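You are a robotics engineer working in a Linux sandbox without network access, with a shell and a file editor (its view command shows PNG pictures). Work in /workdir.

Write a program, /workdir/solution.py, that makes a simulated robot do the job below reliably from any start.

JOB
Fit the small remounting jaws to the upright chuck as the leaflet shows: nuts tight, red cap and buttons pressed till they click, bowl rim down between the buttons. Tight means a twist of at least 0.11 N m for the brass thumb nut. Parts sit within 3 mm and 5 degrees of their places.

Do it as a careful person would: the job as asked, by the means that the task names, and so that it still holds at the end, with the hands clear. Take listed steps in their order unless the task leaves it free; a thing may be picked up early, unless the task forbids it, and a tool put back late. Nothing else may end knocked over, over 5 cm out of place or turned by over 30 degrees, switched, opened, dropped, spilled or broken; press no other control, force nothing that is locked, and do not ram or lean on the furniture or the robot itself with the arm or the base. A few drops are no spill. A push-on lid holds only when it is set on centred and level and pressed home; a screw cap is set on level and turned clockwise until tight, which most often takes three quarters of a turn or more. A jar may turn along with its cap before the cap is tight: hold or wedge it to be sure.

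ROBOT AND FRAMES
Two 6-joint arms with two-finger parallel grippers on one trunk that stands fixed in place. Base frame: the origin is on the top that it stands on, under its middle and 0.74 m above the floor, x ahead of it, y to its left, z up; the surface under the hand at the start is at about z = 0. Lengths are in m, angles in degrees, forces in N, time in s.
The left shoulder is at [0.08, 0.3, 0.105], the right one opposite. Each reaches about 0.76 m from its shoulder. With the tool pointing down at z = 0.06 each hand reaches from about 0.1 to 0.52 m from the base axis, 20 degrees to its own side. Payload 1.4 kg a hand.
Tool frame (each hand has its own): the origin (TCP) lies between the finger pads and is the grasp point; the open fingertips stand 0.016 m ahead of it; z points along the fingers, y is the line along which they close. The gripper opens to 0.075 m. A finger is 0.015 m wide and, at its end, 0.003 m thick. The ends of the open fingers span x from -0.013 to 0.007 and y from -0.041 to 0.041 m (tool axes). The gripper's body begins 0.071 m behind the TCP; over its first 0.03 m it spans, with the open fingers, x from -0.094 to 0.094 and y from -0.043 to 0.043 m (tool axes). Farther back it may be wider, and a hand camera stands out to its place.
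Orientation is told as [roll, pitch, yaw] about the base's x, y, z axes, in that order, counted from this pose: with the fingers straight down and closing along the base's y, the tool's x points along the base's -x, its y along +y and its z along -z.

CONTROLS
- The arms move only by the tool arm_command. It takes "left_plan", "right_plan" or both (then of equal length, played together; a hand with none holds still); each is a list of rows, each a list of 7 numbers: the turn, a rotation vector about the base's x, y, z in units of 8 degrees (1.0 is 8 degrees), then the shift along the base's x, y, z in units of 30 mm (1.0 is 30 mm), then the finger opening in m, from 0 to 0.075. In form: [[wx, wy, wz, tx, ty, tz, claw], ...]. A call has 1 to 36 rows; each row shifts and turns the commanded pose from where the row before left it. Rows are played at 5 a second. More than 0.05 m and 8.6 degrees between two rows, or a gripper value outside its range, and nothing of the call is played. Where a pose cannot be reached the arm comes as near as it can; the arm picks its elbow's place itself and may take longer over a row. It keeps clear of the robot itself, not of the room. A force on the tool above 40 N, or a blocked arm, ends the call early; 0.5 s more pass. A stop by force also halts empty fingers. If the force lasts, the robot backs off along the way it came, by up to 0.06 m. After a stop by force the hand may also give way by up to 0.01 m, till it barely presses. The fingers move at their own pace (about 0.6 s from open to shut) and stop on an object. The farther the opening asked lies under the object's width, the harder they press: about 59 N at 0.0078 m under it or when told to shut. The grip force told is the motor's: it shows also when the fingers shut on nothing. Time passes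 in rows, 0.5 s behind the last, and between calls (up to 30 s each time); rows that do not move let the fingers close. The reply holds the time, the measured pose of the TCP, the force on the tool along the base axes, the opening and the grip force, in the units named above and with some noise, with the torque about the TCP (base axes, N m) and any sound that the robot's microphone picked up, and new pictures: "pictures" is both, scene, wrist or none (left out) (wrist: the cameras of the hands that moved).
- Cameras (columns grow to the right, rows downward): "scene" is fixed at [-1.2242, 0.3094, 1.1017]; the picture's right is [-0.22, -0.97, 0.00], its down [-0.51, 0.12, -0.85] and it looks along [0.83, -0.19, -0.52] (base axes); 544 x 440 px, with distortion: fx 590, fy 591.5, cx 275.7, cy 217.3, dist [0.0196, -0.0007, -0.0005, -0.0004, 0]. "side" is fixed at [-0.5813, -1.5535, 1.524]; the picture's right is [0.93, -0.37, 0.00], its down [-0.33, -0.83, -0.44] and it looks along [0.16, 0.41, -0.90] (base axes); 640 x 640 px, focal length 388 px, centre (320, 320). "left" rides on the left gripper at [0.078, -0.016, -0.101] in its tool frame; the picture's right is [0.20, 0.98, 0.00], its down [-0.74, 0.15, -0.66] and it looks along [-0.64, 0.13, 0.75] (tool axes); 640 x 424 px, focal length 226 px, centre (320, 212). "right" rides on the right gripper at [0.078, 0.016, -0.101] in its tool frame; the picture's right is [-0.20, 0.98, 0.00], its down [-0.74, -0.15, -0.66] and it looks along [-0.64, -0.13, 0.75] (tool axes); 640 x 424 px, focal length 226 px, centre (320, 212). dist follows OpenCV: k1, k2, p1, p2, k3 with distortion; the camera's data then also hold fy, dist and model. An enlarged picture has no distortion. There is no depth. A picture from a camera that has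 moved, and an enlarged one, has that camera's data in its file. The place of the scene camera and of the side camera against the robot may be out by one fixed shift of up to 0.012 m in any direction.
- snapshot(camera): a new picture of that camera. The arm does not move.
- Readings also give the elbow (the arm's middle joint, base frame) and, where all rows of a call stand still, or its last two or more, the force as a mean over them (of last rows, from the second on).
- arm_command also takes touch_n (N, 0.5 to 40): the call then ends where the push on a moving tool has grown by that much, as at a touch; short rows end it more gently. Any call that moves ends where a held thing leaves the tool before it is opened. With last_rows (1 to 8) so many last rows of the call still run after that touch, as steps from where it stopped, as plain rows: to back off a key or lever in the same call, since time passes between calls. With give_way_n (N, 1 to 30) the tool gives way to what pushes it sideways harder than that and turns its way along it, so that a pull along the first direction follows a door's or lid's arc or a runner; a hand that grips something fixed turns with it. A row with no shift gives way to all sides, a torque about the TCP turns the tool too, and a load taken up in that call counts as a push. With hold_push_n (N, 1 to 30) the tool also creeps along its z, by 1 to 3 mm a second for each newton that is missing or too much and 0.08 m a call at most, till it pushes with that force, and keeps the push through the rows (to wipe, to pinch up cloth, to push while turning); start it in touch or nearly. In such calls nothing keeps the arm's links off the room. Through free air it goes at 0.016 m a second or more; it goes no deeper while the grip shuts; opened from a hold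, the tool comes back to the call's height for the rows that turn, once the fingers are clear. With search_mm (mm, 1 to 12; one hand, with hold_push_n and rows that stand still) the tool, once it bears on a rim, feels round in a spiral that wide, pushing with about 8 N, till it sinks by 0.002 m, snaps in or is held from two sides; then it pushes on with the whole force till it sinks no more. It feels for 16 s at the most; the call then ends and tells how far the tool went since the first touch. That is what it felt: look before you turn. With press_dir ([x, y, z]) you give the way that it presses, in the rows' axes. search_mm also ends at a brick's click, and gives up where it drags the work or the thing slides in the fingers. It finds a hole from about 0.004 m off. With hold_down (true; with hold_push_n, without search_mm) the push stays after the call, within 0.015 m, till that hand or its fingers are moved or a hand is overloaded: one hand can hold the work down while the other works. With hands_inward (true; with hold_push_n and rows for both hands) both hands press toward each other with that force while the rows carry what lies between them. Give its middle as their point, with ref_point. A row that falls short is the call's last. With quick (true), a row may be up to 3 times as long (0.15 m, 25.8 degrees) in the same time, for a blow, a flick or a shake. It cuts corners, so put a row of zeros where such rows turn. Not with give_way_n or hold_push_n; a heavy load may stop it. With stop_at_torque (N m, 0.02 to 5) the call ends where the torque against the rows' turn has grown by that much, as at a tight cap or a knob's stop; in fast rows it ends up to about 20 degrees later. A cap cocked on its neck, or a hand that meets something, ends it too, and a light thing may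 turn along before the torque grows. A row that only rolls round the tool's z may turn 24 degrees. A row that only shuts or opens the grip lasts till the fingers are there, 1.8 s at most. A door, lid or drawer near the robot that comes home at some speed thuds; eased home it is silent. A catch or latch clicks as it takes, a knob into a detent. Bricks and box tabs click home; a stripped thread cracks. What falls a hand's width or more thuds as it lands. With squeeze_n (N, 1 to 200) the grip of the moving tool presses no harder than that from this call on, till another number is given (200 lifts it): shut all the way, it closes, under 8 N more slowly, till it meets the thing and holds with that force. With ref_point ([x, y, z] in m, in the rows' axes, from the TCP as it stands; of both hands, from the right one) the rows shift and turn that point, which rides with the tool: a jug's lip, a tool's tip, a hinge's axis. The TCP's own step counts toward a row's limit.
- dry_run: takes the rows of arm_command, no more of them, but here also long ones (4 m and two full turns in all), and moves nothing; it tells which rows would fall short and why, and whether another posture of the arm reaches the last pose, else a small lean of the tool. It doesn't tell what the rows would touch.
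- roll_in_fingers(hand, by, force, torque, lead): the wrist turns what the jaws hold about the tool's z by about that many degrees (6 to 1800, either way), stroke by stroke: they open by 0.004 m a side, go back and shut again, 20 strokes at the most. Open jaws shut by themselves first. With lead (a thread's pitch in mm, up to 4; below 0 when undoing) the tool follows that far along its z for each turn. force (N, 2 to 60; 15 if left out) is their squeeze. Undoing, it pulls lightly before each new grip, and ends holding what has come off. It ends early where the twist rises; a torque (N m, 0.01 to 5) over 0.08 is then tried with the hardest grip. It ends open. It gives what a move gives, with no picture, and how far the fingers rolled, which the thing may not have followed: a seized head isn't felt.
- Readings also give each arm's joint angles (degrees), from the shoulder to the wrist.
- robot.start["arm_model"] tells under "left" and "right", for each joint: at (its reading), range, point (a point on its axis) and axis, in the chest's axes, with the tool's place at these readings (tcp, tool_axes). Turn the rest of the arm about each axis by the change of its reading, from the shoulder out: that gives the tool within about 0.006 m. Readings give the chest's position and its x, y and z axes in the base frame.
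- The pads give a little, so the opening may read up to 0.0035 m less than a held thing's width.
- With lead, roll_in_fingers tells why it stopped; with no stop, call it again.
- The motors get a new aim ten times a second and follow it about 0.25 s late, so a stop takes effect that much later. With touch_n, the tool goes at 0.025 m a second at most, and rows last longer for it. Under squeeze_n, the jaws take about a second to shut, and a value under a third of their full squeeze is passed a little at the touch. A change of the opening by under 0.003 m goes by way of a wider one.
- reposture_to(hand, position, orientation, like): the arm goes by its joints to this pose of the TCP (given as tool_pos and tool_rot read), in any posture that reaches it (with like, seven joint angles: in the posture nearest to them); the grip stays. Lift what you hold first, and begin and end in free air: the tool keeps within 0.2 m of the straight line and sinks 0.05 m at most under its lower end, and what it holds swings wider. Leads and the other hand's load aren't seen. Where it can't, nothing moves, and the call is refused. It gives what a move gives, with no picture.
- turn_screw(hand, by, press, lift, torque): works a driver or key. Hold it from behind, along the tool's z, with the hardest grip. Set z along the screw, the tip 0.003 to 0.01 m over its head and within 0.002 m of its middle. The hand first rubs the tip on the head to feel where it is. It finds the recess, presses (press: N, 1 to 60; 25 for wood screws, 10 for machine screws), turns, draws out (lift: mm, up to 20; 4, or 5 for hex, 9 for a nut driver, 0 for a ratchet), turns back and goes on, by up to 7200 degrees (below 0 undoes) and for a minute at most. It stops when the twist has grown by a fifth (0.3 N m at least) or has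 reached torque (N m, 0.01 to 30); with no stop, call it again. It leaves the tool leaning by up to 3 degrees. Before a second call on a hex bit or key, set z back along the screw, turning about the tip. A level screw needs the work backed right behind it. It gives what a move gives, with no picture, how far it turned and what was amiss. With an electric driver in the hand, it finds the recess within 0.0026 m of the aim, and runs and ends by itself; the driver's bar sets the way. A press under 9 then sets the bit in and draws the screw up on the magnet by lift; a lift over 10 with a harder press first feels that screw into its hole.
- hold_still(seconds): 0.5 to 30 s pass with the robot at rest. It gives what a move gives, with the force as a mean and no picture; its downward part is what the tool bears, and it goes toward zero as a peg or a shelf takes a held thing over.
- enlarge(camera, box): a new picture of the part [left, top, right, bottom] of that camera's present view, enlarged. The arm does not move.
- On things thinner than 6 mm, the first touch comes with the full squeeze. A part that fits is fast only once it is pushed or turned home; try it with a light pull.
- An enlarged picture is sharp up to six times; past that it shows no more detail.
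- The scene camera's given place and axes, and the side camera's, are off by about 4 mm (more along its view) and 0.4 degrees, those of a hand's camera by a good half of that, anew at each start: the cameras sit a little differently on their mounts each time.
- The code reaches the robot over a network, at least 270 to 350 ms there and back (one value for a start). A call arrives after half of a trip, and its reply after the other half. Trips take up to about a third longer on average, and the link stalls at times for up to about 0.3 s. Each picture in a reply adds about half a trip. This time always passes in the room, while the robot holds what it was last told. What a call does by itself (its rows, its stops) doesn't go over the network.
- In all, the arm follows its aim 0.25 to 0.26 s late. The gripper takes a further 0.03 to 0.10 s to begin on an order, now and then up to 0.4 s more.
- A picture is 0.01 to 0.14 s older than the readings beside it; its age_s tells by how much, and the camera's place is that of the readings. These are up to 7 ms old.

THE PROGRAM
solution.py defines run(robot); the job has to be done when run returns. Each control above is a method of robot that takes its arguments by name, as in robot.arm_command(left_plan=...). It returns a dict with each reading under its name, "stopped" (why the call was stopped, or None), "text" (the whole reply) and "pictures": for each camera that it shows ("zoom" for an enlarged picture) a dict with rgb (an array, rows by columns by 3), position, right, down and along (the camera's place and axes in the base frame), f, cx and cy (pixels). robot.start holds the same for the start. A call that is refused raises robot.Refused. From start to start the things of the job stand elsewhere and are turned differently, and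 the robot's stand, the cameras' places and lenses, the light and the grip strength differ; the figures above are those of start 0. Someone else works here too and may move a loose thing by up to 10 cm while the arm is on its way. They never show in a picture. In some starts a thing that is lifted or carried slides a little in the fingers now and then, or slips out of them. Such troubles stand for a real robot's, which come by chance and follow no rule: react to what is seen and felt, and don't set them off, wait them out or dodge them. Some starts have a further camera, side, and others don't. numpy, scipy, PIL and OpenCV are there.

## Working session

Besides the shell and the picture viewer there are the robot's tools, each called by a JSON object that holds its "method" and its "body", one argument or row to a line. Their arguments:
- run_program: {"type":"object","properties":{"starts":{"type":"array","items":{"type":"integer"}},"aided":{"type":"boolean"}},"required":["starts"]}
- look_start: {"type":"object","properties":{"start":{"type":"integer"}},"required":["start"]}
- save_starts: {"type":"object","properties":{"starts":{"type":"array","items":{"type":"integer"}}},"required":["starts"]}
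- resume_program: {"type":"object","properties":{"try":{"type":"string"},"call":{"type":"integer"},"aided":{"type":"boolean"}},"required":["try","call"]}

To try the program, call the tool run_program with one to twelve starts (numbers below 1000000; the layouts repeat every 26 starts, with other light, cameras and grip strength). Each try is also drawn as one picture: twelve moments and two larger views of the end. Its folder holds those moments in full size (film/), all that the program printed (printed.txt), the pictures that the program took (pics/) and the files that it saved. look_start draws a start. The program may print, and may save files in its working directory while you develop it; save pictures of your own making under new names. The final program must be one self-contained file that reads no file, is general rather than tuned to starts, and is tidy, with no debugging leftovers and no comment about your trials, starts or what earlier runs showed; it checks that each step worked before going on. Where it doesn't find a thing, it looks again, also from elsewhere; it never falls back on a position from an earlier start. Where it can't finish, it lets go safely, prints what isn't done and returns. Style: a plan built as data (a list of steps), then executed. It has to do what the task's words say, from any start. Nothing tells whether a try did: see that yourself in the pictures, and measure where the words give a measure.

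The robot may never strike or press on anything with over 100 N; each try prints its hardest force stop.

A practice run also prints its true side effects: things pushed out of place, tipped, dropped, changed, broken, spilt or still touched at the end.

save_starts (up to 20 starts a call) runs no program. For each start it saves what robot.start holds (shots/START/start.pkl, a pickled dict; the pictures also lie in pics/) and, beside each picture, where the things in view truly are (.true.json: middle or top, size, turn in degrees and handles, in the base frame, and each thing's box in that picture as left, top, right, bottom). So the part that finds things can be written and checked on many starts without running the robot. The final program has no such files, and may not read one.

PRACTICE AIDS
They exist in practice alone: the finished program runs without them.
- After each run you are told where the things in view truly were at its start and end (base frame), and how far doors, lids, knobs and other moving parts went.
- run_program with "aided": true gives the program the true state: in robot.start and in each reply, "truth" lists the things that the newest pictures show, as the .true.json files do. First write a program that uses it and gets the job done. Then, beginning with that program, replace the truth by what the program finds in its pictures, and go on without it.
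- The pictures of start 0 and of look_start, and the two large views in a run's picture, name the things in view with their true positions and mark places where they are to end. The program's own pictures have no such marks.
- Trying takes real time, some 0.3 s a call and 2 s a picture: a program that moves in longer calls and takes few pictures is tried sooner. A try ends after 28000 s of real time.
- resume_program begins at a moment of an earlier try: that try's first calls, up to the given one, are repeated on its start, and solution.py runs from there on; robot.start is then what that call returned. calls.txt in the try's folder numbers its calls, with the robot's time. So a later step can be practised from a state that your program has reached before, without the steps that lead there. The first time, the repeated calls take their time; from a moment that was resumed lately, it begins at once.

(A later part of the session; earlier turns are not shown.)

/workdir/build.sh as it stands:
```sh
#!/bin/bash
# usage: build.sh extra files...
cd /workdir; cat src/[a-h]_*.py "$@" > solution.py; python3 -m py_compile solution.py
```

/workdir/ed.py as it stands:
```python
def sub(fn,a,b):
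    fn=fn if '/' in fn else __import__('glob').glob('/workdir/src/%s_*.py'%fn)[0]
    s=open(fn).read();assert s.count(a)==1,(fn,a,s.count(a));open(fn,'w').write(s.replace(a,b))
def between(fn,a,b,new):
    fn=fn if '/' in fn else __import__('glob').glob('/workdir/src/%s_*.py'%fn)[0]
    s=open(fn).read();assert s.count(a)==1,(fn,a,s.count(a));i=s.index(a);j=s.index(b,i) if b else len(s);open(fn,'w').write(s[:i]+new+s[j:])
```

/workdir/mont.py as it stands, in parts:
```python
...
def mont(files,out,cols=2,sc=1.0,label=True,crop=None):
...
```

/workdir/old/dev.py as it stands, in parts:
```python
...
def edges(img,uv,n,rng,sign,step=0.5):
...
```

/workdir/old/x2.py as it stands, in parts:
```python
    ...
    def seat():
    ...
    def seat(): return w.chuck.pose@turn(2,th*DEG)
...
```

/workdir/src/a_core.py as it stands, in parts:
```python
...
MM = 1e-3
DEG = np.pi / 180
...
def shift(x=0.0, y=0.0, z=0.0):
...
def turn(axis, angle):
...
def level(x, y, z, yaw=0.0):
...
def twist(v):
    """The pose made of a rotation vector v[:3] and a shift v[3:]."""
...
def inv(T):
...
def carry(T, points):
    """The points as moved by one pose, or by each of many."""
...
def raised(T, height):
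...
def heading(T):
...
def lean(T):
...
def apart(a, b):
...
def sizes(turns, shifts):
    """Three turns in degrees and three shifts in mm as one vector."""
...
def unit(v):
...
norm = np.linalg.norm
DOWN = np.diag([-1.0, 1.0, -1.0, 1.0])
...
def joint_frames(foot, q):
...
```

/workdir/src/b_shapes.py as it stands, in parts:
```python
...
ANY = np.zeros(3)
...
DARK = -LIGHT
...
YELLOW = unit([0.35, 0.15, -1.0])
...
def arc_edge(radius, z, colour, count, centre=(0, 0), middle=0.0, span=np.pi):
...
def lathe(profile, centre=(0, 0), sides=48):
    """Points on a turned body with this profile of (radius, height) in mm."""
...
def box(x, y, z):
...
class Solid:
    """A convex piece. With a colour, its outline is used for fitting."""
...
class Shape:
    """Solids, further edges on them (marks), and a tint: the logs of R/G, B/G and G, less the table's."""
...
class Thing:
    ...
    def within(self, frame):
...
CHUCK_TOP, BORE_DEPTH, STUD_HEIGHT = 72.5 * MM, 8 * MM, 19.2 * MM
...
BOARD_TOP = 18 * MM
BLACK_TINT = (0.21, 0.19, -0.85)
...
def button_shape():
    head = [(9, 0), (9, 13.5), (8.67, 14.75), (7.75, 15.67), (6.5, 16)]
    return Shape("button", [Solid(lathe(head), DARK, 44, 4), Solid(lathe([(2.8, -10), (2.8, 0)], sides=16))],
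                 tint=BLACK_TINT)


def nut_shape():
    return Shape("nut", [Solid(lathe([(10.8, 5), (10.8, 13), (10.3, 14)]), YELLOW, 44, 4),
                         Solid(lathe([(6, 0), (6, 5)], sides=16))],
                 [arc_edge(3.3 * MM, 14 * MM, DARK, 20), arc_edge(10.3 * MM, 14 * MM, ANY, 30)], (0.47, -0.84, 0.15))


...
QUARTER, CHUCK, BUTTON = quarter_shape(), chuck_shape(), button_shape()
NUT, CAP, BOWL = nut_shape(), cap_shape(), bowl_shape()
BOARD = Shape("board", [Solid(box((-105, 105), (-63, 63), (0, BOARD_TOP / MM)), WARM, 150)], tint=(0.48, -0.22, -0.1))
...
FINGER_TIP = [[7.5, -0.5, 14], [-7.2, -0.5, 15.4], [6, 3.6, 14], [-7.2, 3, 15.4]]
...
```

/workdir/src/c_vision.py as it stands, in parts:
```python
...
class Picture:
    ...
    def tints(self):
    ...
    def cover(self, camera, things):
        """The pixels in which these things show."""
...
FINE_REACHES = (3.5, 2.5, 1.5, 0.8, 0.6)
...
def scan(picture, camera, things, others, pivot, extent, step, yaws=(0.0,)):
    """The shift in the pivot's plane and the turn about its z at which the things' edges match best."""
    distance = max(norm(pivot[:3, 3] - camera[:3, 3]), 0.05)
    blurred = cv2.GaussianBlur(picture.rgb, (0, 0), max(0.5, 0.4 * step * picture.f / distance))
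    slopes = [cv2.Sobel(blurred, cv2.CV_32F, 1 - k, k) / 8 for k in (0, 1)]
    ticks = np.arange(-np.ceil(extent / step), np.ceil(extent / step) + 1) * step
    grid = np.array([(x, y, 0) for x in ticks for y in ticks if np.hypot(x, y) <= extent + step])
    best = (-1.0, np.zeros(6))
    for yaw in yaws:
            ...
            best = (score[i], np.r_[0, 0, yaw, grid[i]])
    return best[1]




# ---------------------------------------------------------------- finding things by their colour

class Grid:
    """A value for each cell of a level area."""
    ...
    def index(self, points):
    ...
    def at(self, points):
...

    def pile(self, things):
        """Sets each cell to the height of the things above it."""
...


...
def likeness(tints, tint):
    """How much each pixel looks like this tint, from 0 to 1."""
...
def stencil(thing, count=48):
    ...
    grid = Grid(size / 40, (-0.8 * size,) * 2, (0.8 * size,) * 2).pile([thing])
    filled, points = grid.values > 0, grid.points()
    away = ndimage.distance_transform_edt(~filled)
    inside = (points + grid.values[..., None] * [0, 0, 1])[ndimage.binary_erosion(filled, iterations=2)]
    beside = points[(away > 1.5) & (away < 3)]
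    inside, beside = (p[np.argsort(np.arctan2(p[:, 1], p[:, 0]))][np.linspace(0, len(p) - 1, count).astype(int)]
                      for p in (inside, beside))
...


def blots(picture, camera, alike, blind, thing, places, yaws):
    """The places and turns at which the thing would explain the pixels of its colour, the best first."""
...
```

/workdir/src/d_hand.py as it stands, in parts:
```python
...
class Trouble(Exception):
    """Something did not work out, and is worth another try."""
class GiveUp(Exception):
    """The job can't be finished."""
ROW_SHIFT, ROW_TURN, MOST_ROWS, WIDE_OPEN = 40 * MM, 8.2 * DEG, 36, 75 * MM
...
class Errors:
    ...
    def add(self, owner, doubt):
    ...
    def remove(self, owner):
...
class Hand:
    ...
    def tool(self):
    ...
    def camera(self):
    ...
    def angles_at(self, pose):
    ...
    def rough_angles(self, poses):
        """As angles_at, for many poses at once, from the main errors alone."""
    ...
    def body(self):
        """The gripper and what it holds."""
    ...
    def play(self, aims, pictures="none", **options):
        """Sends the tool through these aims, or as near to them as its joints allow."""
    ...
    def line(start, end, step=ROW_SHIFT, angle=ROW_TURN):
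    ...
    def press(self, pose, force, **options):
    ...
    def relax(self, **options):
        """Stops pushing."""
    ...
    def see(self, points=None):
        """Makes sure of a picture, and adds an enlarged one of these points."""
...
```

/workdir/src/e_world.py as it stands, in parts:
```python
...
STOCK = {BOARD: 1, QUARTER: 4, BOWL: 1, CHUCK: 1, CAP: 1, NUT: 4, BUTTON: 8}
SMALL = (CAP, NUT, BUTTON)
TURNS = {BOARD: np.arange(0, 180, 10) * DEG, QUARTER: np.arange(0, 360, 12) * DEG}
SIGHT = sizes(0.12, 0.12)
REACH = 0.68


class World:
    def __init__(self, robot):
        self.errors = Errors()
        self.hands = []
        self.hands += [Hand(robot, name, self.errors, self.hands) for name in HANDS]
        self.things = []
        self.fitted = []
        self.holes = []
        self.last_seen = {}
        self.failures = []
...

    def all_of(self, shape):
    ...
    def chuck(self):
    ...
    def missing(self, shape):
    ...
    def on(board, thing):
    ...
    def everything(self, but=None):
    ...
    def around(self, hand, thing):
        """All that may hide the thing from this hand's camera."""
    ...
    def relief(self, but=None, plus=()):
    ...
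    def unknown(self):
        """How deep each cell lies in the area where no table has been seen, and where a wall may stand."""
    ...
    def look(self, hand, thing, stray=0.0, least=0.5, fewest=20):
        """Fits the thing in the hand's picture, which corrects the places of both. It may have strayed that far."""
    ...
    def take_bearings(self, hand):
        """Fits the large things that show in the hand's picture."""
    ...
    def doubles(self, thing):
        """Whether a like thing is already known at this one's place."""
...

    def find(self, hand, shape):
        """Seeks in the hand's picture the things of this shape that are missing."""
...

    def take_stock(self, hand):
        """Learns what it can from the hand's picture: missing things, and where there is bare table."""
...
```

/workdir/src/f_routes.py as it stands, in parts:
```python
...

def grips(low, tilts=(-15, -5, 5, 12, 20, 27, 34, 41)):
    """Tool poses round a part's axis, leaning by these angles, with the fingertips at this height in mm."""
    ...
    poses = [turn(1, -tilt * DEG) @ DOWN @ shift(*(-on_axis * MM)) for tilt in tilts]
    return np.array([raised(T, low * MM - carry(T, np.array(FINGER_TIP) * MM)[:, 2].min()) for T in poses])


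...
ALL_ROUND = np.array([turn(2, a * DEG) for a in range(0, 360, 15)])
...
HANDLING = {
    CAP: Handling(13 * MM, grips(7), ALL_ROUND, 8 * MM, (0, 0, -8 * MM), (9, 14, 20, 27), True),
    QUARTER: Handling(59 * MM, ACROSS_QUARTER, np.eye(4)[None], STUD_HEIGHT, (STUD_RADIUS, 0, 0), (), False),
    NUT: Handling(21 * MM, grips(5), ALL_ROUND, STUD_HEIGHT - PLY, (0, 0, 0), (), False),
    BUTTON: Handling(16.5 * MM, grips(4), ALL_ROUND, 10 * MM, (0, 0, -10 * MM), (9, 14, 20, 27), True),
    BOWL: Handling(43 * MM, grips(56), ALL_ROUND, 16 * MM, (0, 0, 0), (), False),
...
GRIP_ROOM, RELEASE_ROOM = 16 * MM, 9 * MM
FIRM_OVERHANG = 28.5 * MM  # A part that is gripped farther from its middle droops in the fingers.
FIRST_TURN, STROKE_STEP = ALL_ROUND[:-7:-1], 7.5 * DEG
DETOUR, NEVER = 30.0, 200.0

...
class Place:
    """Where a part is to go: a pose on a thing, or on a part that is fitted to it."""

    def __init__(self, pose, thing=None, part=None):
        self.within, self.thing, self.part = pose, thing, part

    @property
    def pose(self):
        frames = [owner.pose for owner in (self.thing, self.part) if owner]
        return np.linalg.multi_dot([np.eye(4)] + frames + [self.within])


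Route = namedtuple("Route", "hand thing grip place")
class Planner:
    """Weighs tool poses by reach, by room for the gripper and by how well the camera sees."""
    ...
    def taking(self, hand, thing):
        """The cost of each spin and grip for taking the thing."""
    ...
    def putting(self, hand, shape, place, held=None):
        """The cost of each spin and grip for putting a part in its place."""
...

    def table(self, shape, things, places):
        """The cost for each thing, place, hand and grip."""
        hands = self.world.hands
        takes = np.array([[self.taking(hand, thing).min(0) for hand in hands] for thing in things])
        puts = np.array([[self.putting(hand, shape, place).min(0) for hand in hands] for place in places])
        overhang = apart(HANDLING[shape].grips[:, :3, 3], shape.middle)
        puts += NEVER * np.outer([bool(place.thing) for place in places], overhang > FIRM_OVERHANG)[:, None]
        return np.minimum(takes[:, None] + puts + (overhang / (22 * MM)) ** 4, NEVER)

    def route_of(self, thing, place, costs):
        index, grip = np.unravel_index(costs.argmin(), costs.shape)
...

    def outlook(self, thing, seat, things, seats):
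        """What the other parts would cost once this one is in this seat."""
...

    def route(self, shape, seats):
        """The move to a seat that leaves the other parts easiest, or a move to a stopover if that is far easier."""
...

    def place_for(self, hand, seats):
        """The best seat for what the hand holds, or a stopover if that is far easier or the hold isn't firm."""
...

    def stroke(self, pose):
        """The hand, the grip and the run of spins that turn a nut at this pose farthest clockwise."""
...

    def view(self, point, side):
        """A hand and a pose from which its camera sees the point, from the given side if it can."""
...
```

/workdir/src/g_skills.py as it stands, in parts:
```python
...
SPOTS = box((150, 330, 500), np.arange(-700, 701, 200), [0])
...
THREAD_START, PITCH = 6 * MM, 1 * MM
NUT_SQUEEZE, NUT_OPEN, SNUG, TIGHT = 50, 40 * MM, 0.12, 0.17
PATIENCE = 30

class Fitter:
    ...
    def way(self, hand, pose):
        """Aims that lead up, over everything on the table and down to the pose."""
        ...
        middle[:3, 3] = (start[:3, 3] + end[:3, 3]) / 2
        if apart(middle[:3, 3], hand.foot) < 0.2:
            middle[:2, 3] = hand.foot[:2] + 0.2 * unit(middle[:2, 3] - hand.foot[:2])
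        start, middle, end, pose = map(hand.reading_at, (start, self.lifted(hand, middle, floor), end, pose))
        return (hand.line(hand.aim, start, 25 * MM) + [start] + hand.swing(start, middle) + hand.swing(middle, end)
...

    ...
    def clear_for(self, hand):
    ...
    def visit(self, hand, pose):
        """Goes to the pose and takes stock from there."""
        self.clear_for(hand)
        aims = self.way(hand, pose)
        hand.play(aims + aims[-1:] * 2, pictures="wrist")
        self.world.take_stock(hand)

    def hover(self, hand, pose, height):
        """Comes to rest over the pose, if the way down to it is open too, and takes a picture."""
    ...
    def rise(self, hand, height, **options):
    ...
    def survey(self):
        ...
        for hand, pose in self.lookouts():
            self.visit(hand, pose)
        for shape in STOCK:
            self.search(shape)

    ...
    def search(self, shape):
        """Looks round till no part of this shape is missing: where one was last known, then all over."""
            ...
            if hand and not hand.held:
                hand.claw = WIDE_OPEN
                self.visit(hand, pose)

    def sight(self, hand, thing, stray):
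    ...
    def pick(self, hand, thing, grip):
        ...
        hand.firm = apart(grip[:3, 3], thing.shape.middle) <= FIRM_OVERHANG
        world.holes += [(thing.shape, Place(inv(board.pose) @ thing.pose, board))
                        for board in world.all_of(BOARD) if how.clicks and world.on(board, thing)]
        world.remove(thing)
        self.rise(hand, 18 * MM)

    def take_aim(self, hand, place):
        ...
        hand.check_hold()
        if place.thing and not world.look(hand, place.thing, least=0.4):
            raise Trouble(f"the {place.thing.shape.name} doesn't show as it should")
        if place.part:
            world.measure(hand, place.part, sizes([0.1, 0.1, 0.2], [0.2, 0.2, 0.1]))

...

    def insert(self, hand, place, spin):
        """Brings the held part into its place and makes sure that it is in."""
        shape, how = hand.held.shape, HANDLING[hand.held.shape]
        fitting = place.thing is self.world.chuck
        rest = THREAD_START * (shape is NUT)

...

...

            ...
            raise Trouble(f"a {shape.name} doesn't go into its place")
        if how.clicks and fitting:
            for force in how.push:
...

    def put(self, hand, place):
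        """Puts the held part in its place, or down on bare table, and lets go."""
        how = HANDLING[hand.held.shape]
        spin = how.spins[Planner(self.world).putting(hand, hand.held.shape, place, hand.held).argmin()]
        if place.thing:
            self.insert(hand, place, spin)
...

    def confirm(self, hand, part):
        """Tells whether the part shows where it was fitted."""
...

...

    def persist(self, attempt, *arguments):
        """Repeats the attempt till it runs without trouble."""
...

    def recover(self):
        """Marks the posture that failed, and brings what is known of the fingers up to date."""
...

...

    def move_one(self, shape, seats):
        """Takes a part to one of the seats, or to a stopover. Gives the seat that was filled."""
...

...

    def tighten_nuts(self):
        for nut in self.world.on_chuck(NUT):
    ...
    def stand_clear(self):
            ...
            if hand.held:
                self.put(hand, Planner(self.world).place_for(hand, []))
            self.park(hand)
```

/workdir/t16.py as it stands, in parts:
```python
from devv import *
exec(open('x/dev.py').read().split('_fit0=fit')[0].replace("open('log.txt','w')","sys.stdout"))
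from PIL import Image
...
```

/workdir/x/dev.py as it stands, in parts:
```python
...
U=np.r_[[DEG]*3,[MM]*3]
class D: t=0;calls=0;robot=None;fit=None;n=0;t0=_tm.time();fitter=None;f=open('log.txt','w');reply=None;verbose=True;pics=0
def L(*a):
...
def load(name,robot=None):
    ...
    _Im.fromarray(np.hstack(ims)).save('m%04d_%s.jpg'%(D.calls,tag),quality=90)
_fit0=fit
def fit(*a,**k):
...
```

```bash
cd /workdir; cat > t17.py <<'E'
from devv import *
exec(open('x/dev.py').read().split('_fit0=fit')[0].replace("open('log.txt','w')","sys.stdout"))
f=load('runs/037_start106/trouble0177.pkl');w=f.world;h=w.hands[0]
print('q',h.q/DEG,'tool',h.tool[:3,3],[T[:3,3] for T in joint_frames(h.foot,h.q)[1:5]])
P=Planner(w);im=np.dstack([w.table.values*120,(P.unknown.values>0)*100,P.unknown.values*0]).astype(np.uint8)
im=cv2.resize(im,None,fx=4,fy=4,interpolation=0)
def px(p): return tuple((w.table.index(np.array(p))[::-1]*4+2).tolist())
for s in sorted(SPOTS,key=lambda s:apart(s,w.chuck.centre)):
    hh,pose=P.view(s,0)
    if hh is None: continue
    q=hh.rough_angles(pose);fr=[T[:3,3] for T in joint_frames(hh.foot,q)]+[pose[:3,3]]
    if hh is h: print(s[:2],(q/DEG).round(),'elbow',fr[2],'wrist',fr[3])
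    for a,b in zip(fr,fr[1:]): cv2.line(im,px(a),px(b),(255,255,255) if hh is h else (0,0,255))
    cv2.circle(im,px(s),3,(255,255,0))
fr=[T[:3,3] for T in joint_frames(h.foot,h.q)]+[h.tool[:3,3]]
for a,b in zip(fr,fr[1:]): cv2.line(im,px(a),px(b),(255,0,255),2)
from PIL import Image
Image.fromarray(im[::-1,::-1]).save('v/a.png')
E
python3 t17.py; ls runs/037_start106/pics/*.png | sed -n '100,125p' | cut -c24- | tr '\n' ' '
```

```text
q [-56.25 -28.49   7.08 -54.81  11.77  -0.11] tool [0.27 0.05 0.38] [array([0.07, 0.28, 0.1 ]), array([0.  , 0.39, 0.34]), array([0.12, 0.22, 0.48]), array([0.16, 0.16, 0.46])]
[ 0.15 -0.1 ] [-78.  18. -13. -22.  -0.   3.] elbow [0.08 0.2  0.36] wrist [ 0.13 -0.04  0.39]
[ 0.15 -0.3 ] [-78.  21.   1. -68.  -9.  -9.] elbow [0.08 0.19 0.35] wrist [ 0.13 -0.06  0.31]
[0.33 0.1 ] [-38.   1.   8. -25.   1.   7.] elbow [0.08 0.29 0.37] wrist [0.28 0.13 0.39]
[0.5 0.1] [-23.  11.   2. -45.  -5.  -6.] elbow [0.13 0.27 0.36] wrist [0.36 0.17 0.36]
[0.33 0.3 ] [ -0. -14.  21. -23.  -1.   0.] elbow [0.02 0.3  0.36] wrist [0.27 0.3  0.39]
[0.5 0.3] [ -0.  24. -21. -19.  -1.  -0.] elbow [0.19 0.3  0.35] wrist [0.44 0.3  0.39]
[0.33 0.5 ] [  2.  -2.  24. -25.  44.  87.] elbow [0.07 0.3  0.37] wrist [0.32 0.31 0.33]
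[0.5 0.5] [  1.  37. -28. -11.  44.  88.] elbow [0.24 0.3  0.32] wrist [0.49 0.31 0.34]
175_zoom.png 178_right.png 179_zoom.png 182_right.png 185_right.png 186_zoom.png 188_right.png 190_right.png 191_right.png 192_right.png 195_left.png 196_left.png 198_right.png 201_left.png 202_left.png 205_right.png 206_right.png 208_left.png 211_right.png 213_left.png 218_right.png 219_right.png 220_right.png 221_right.png 224_left.png 225_left.png 
```

View /workdir/v/a.png

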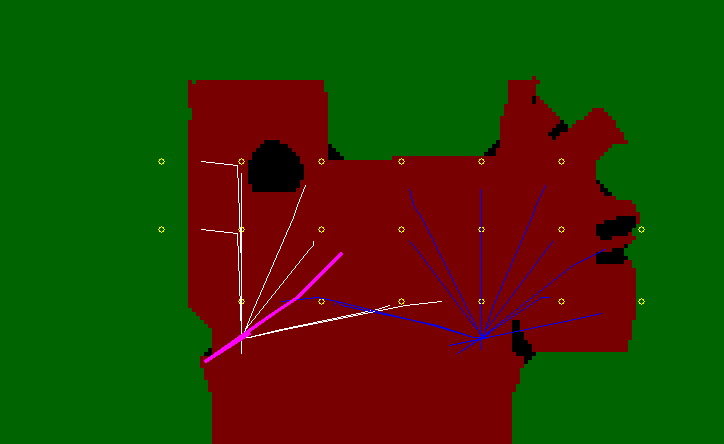

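```bash
cd /workdir; python3 - <<'E'
from PIL import Image
import glob
from mont import mont
fs=[]
for s,ks in ((21,(2,5)),(20,(2,4)),(3,(3,5)),(12,(1,3))):
    a=sorted(glob.glob(f'runs/034_start{s}/pics/*.png'))[-6:]
    fs+=[a[k] for k in ks][:2]
mont(fs[:6],'v/a.jpg',2,1.0)
E
```

```text
(no output)
```

View /workdir/v/a.jpg

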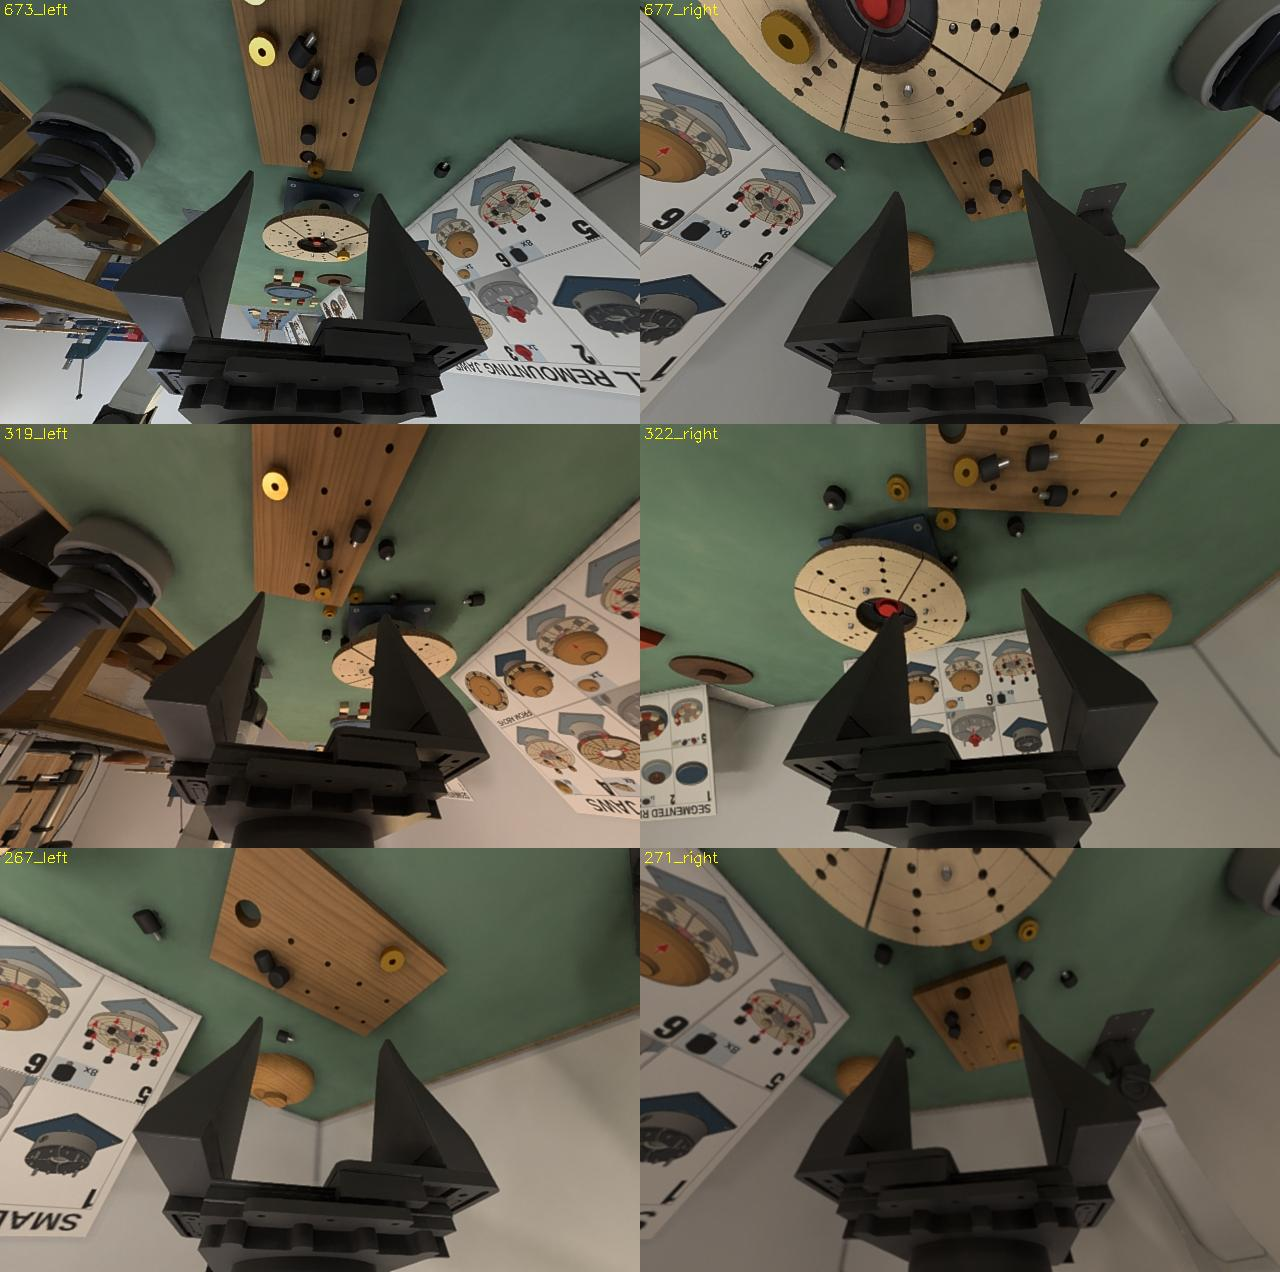

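```bash
cd /workdir; cp -r src src_old_037; python3 - <<'E'
from ed import *
# shapes
sub('b','''    return Shape("button", [Solid(lathe(head), DARK, 44, 4), Solid(lathe([(2.8, -10), (2.8, 0)], sides=16))],
                 tint=BLACK_TINT)''','''    return Shape("button", [Solid(lathe(head), DARK, 44, 4), Solid(lathe([(2.8, -10), (2.8, 0)], sides=16), ANY, 20)],
                 tint=BLACK_TINT)''')
sub('b','''    return Shape("nut", [Solid(lathe([(10.8, 5), (10.8, 13), (10.3, 14)]), YELLOW, 44, 4),
                         Solid(lathe([(6, 0), (6, 5)], sides=16))],
                 [arc_edge(3.3 * MM, 14 * MM, DARK, 20), arc_edge(10.3 * MM, 14 * MM, ANY, 30)], (0.47, -0.84, 0.15))''',
'''    marks = [arc_edge(3.3 * MM, 14 * MM, DARK, 20), arc_edge(10.3 * MM, 14 * MM, ANY, 30),
             arc_edge(3.3 * MM, 0, DARK, 16), arc_edge(6 * MM, 0, ANY, 16)]
    return Shape("nut", [Solid(lathe([(10.8, 5), (10.8, 13), (10.3, 14)]), YELLOW, 44, 4),
                         Solid(lathe([(6, 0), (6, 5)], sides=16))], marks, (0.47, -0.84, 0.15))''')
# world
sub('e','''REACH = 0.68

''','''REACH = 0.68
LEANS_AT_REST = {CAP: (0, 61, 121), NUT: (46, 90, 180), BUTTON: (90, 180), QUARTER: (12,), BOWL: (8,)}


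def ways_to_lie(shape):
    """Poses in which a part that has fallen may lie on a level surface, with its middle over the origin."""
    poses = [turn(2, yaw) @ turn(1, angle * DEG) @ turn(2, -yaw) @ shift(*-shape.middle)
             for angle in LEANS_AT_REST[shape] for yaw in (np.arange(0, 360, 30) * DEG if angle % 180 else [0])]
    return [raised(T, -carry(T, shape.points)[:, 2].min()) for T in poses]

''')
sub('e','''        self.holes = []
''','')
between('e','    def find(self, hand, shape):','    def take_stock(','''    def how_it_lies(self, hand, shape, spot, upright):
        """The pose near the spot in which a part that may have fallen matches best, and its doubt."""
        hand.see(carry(spot, box((-1, 1), (-1, 1), (0, 1)) / MM * np.ptp(shape.points, axis=0).max() * 0.7))
        on_level = shape in SMALL and spot[2, 3] < 2 * BOARD_TOP
        doubt = sizes([1, 1, 0.01], 0.3) if on_level else sizes([4, 4, 0.01], [0.3, 0.3, 4])
        others, matches = self.around(hand, Thing(shape, spot @ upright)), []
        for pose in [upright] + ways_to_lie(shape):
            thing = Thing(shape, spot @ pose)
            pivot = shift(*thing.centre)
            start = scan(hand.pictures[-1], hand.camera, [thing], others, pivot, 10 * MM, 2 * MM)
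            found = fit(hand.pictures, hand.camera, [thing], others, pivot,
                        np.diag((doubt + sizes([0, 0, 12], [8, 8, 0])) ** 2), (5, 4) + FINE_REACHES, start)
            merit = found.quality * found.count / (found.count + 15) + 0.03 * (pose is upright)
            matches.append((merit, pivot @ twist(found.change) @ inv(pivot) @ thing.pose))
        return max(matches, key=lambda match: match[0])[1], doubt

    def find(self, hand, shape):
        """Seeks in the hand's picture the things of this shape that are missing."""
        picture, astray = hand.pictures[0], shape in self.last_seen and shape in LEANS_AT_REST
        alike = likeness(picture.tints() - hand.green, shape.tint)
        supports = [self.all_of(BOARD) if shape in SMALL else []]
        supports += [[thing for thing in self.everything() if thing.shape not in SMALL]] * astray
        floors = [Grid(3 * MM if shape in SMALL else 6 * MM).pile(things) for things in supports]
        places = np.unique(np.vstack([floor.tops() for floor in floors]), axis=0)
        places = places[(apart(places, hand.camera[:3, 3]) < 0.35)
                        & np.any([apart(places, h.foot) < REACH for h in self.hands], axis=0)]
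        if shape in (BUTTON, CAP) and not astray:
            places = places[places[:, 2] > 0]
        upright = shift(-shape.middle[0], 0, CHUCK_TOP * (shape is CHUCK))
        similar = [thing for thing in self.everything() if norm(thing.shape.tint - shape.tint) < 0.3]
        blind = picture.cover(hand.camera, hand.body() + similar)
        seen_from, misses = hand.camera, 0
        for blot in blots(picture, seen_from, alike, blind, Thing(shape, upright), places, TURNS.get(shape, np.zeros(1))):
            corrected = hand.camera @ inv(seen_from) @ blot
            spot = level(*corrected[:2, 3], blot[2, 3], heading(corrected))
            thing, doubt = Thing(shape, spot @ upright), sizes([0.15, 0.15, 0.01], 0.3)
            if self.doubles(thing):
                continue
            if astray:
                thing.pose, doubt = self.how_it_lies(hand, shape, spot, upright)
            self.add(thing, doubt)
            whole = len(thing.edges(hand.camera[:3, 3]).points)
            seen = self.look(hand, thing, 0.1, 0.55, whole * (0.65 if shape is BOARD else 0.45))
            if not seen or self.doubles(thing):
                self.errors.remove(self.things.pop())
                misses += 1
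            if misses == 4 or self.missing(shape) == 0:
                break

''')
sub('c','''    def pile(self, things):''','''    def tops(self):
        return (self.points() + self.values[..., None] * [0, 0, 1]).reshape(-1, 3)

    def pile(self, things):''')
sub('c','''    filled, points = grid.values > 0, grid.points()
    away = ndimage.distance_transform_edt(~filled)
    inside = (points + grid.values[..., None] * [0, 0, 1])[ndimage.binary_erosion(filled, iterations=2)]
    beside = points[(away > 1.5) & (away < 3)]
''','''    filled = grid.values > 0
    away = ndimage.distance_transform_edt(~filled)
    inside = grid.tops()[ndimage.binary_erosion(filled, iterations=2).ravel()]
    beside = grid.points()[(away > 1.5) & (away < 3)]
''')
sub('c','''    return best[1]




''','''    return best[1]


''')
# routes
between('f','    def table(self, shape, things, places):','    def route_of(','''    def table(self, shape, things, places):
        """The cost for each thing, place, hand and grip. With None for a place, that of the taking alone."""
        hands, overhang = self.world.hands, apart(HANDLING[shape].grips[:, :3, 3], shape.middle)
        takes = np.array([[self.taking(hand, thing).min(0) for hand in hands] for thing in things])
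        puts = np.array([[self.putting(hand, shape, place).min(0) + NEVER * (overhang > FIRM_OVERHANG) if place
                          else 0 * overhang for hand in hands] for place in places])
        return np.minimum(takes[:, None] + puts + (overhang / (22 * MM)) ** 4, NEVER)

''')
between('f','    def route(self, shape, seats):','    def stroke(','''    def route(self, shape, seats, detour):
        """The move to a seat that leaves the other parts easiest.

        A part that has fallen over comes first. It gets no place yet, nor does a part
        that is easier by the cost of a detour to just take than to take to a seat.
        """
        things = self.world.all_of(shape)
        for thing in things:
            route = self.righting(thing) if shape in SMALL and lean(thing.pose) > 20 * DEG else None
            if route:
                return route
        costs, takes = np.split(self.table(shape, things, seats + [None]), [len(seats)], axis=1)
        best = costs.min((2, 3))
        if takes.min() == NEVER:
            raise Trouble(f"no hand can take a {shape.name}")
        if best.min() >= min(takes.min() + detour, NEVER):
            i = takes.min((1, 2, 3)).argmin()
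            return self.route_of(things[i], None, takes[i, 0])
        pairs = np.ndindex(best.shape) if shape is QUARTER else zip(*linear_sum_assignment(best))
        totals = {(i, j): best[i, j] + self.outlook(things[i], seats[j], things, seats)
                  + 30 * apart(things[i].centre, self.world.chuck.centre) for i, j in pairs if best[i, j] < NEVER}
        i, j = min(totals, key=totals.get)
        return self.route_of(things[i], seats[j], costs[i, j])

    def righting(self, thing):
        """How to take a small part that has fallen over, from as near to its upper side as may be."""
        axis, hands = thing.pose[:3, 2], self.world.hands
        middle = level(*carry(thing.pose, (0, 0, 12 * MM)), np.arctan2(axis[1], axis[0]))
        poses = (middle @ ALL_LEANS @ shift(z=-9 * MM)).reshape(-1, 4, 4)
        poses = poses[abs(poses[:, :3, 1] @ axis) < 0.15]
        floor = max(carry(thing.pose, thing.shape.points)[:, 2].min(), 0) + 2 * MM
        poses[:, 2, 3] += np.maximum(floor - carry(poses, TIPS)[..., 2].min(-1), 0)
        costs = np.array([self.costs(hand, poses, HANDLING[thing.shape].width + GRIP_ROOM, 12 * MM) for hand in hands])
        askew = np.arccos(np.clip(-poses[:, :3, 2] @ axis, -1, 1)) / DEG
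        index, best = np.unravel_index((costs + np.maximum(askew - 25, 0)).argmin(), costs.shape)
        return Route(hands[index], thing, inv(thing.pose) @ poses[best], None) if costs[index, best] < NEVER / 2 else None

    def seat_for(self, hand, seats, detour):
        """The best seat for what the hand holds, unless the hold isn't firm or a detour costs less."""
        costs = [self.putting(hand, hand.held.shape, seat, hand.held).min() for seat in seats]
        return seats[np.argmin(costs)] if hand.firm and min(costs) < detour else None

    def stopover(self, hand):
        """The tool's pose for setting down on bare table what it holds, as near to upright as may be."""
        shape, hands, points = hand.held.shape, self.world.hands, self.unknown.points()
        bare = (self.relief.at(points) == 0) & (self.unknown.values == 0) & (points[..., 0] > 0.08)
        bare &= np.all([apart(points, arm.foot) > 0.1 for arm in hands], axis=0)
        room = ndimage.distance_transform_edt(bare) * self.unknown.cell
        spots = points[::4, ::4][room[::4, ::4] > np.ptp(shape.points[:, 1]) / 2 + 25 * MM]
        spots = spots[np.argsort(np.max([apart(spots, arm.foot) for arm in hands], axis=0))[:30]]
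        if len(spots):
            poses = np.array([shift(*spot) for spot in spots])[:, None, None] @ ALL_LEANS @ shift(*-hand.held.centre)
            load = np.vstack([TIPS, carry(hand.held.pose, shape.points)])
            poses[..., 2, 3] -= carry(poses[0], load)[..., 2].min(-1) - 0.1 * MM
            costs = self.costs(hand, poses, HANDLING[shape].width + RELEASE_ROOM, 30 * MM)
            leans = np.arccos(np.clip((poses @ hand.held.pose)[..., 2, 2], -1, 1)) / DEG
            taking_anew = np.minimum(costs[..., :1] + costs[..., -1:], 60) / 2 * (leans > 45)
            best = np.unravel_index((costs + leans + taking_anew).argmin(), costs.shape)
            if costs[best] < NEVER / 2:
                return poses[best]
        raise Trouble(f"there is no room to set a {shape.name} down")

''')
sub('f','DETOUR, NEVER = 30.0, 200.0','''ALL_LEANS = ALL_ROUND[:, None] @ np.array([turn(1, -tilt * DEG) @ DOWN for tilt in range(-35, 46, 5)])
NEVER = 200.0''')
sub('f',"carry(T, np.array(FINGER_TIP) * MM)[:, 2]","carry(T, TIPS)[:, 2]")
sub('f','''def grips(low,''','''TIPS = np.array(FINGER_TIP) * MM


def grips(low,''')
sub('f','''    """Where a part is to go: a pose on a thing, or on a part that is fitted to it."""

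    def __init__(self, pose, thing=None, part=None):
        self.within, self.thing, self.part = pose, thing, part

    @property
    def pose(self):
        frames = [owner.pose for owner in (self.thing, self.part) if owner]
        return np.linalg.multi_dot([np.eye(4)] + frames + [self.within])
''','''    """Where a part is to go: a pose on the chuck, or on a part that is fitted to it."""

    def __init__(self, pose, chuck, part=None):
        self.within, self.chuck, self.part = pose, chuck, part

    @property
    def pose(self):
        return self.chuck.pose @ (self.part.pose @ self.within if self.part else self.within)
''')
# skills
sub('g','''        if apart(middle[:3, 3], hand.foot) < 0.2:
            middle[:2, 3] = hand.foot[:2] + 0.2 * unit(middle[:2, 3] - hand.foot[:2])
''','''        farthest_back = min(*hand.rough_angles(np.array([start, end]))[:, 1], -12 * DEG)
        while apart(middle[:3, 3], hand.foot) < 0.2 or hand.rough_angles(middle)[1] < farthest_back:
            middle[:2, 3] += 10 * MM * unit(middle[:2, 3] - hand.foot[:2])
''')
sub('g','''        self.clear_for(hand)
        aims = self.way(hand, pose)
        hand.play(aims + aims[-1:] * 2, pictures="wrist")
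''','''        self.goal, hand.claw = (hand, hand.angles_at(pose)), WIDE_OPEN
        self.clear_for(hand)
        aims = self.way(hand, pose)
        hand.play(aims + aims[-1:] * 2, pictures="wrist")
''')
sub('g','''            self.visit(hand, pose)
        for shape in STOCK:''','''            self.attempt(self.visit, hand, pose)
        for shape in STOCK:''')
sub('g','''                hand.claw = WIDE_OPEN
                self.visit(hand, pose)
''','''                self.attempt(self.visit, hand, pose)
''')
sub('g','''        world.holes += [(thing.shape, Place(inv(board.pose) @ thing.pose, board))
                        for board in world.all_of(BOARD) if how.clicks and world.on(board, thing)]
''','')
sub('g','''        if place.thing and not world.look(hand, place.thing, least=0.4):
            raise Trouble(f"the {place.thing.shape.name} doesn't show as it should")
''','''        if not world.look(hand, world.chuck, least=0.4):
            raise Trouble("the chuck doesn't show as it should")
''')
sub('g','''    def insert(self, hand, place, spin):
        """Brings the held part into its place and makes sure that it is in."""
        shape, how = hand.held.shape, HANDLING[hand.held.shape]
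        fitting = place.thing is self.world.chuck
''','''    def put(self, hand, place):
        """Brings the held part into its place, makes sure that it is in, and lets go."""
        shape, how = hand.held.shape, HANDLING[hand.held.shape]
        spin = how.spins[Planner(self.world).putting(hand, shape, place, hand.held).argmin()]
''')
sub('g','if how.clicks and fitting:','if how.clicks:')
between('g','''
    def put(self, hand, place):
        """Puts the held part in its place, or down''','    def confirm(','''        self.let_go(hand)

    def set_down(self, hand):
        """Sets the held part down on bare table, where it can be found and taken anew."""
        pose = Planner(self.world).stopover(hand)
        self.world.last_seen[hand.held.shape] = pose[:3, 3]
        self.hover(hand, pose, 55 * MM)
        self.world.take_bearings(hand)
        hand.press(pose, 3)
        self.let_go(hand)
        self.world.take_stock(hand)

    def let_go(self, hand):
        hand.relax()
        width = HANDLING[hand.held.shape].width
        hand.held, hand.firm = None, True
        hand.grip(min(width + RELEASE_ROOM, WIDE_OPEN))
        self.rise(hand, 30 * MM, pictures="wrist")

''')
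between('g','    def persist(self, attempt','    def recover(','''    def attempt(self, action, *arguments):
        """Tells whether the action ran without trouble."""
        try:
            action(*arguments)
        except (Trouble, self.refusal) as trouble:
            print("Trouble:", trouble)
            self.recover()
            return False
        return True

    def persist(self, action, *arguments):
        if not any(self.attempt(action, *arguments) for _ in range(PATIENCE)):
            raise GiveUp("the trouble doesn't go away")

''')
between('g','    def move_one(self, shape, seats):','    def tighten_nuts(','''    def fetch(self, shape, seats):
        """Gets a part into a hand, held so that it can go to one of the seats. Gives the hand and the seat."""
        world = self.world
        for detour in DETOUR_COSTS:
            hand, place = next((hand for hand in world.hands if hand.held), None), None
            if not hand:
                self.search(shape)
                hand, thing, grip, place = Planner(world).route(shape, seats, detour)
                self.pick(hand, thing, grip)
            place = place or Planner(world).seat_for(hand, seats, detour)
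            if place:
                return hand, place
            self.set_down(hand)
        raise GiveUp(f"a {shape.name} can't be brought to its place")

    def fill_seat(self, shape, seats):
        """Fits one part, and strikes its seat off the list."""
        world = self.world
        hand, place = self.fetch(shape, seats)
        self.put(hand, place)
        part = Thing(shape, raised(inv(world.chuck.pose) @ place.pose, THREAD_START * (shape is NUT)))
        world.fitted.append(part)
        if not self.confirm(hand, part) and shape not in SMALL:
            world.fitted.remove(part)
            world.add(part.within(world.chuck.pose), sizes(2, 3))
            raise Trouble(f"a {shape.name} doesn't sit in its place")
        seats.remove(place)

    def fit_parts(self, shape, seats):
        seats = seats(self.world)
        while seats:
            self.persist(self.fill_seat, shape, seats)

''')
sub('g','''                self.put(hand, Planner(self.world).place_for(hand, []))
''','''                self.set_down(hand)
''')
sub('g','PATIENCE = 30','''PATIENCE = 25
DETOUR_COSTS = (40, 40, 50, 70, 100, 140, 190)''')
E
grep -n "\.thing\b\|holes" src/[e-h]*.py t13.py t2.py x/dev.py | cut -c1-160; ./build.sh
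```

```text
src/h_plan.py:24:    Step("press the eight buttons into the outermost holes", Fitter.fit_parts, (BUTTON, on_quarters(OUTERMOST_HOLES))),
t13.py:14:            held=Thing(shape,inv(r.grip));T=r.thing.pose@r.grip
t13.py:18:            w.holes+=[(shape,Place(inv(b.pose)@r.thing.pose,b)) for b in w.all_of(BOARD) if HANDLING[shape].clicks and w.on(b,r.thing)]
t13.py:19:            w.remove(r.thing)
t13.py:22:            if shape is NUT and r.place.thing: h,st=P.stroke(r.place.pose);print('[%s%d/%d]'%(h.name[0],round(np.arctan2(-st[0,2,0],-st[0,2,2])/DEG),l
t2.py:19:            held=Thing(shape,inv(r.grip));T=r.thing.pose@r.grip
t2.py:23:            w.holes+=[(shape,Place(inv(b.pose)@r.thing.pose,b)) for b in w.all_of(BOARD) if HANDLING[shape].clicks and w.on(b,r.thing)]
t2.py:24:            w.remove(r.thing)
t2.py:27:            if shape is NUT and r.place.thing: h,st=P.stroke(r.place.pose);print('[%s%d/%d]'%(h.name[0],round(np.arctan2(-st[0,2,0],-st[0,2,2])/DEG),le
```

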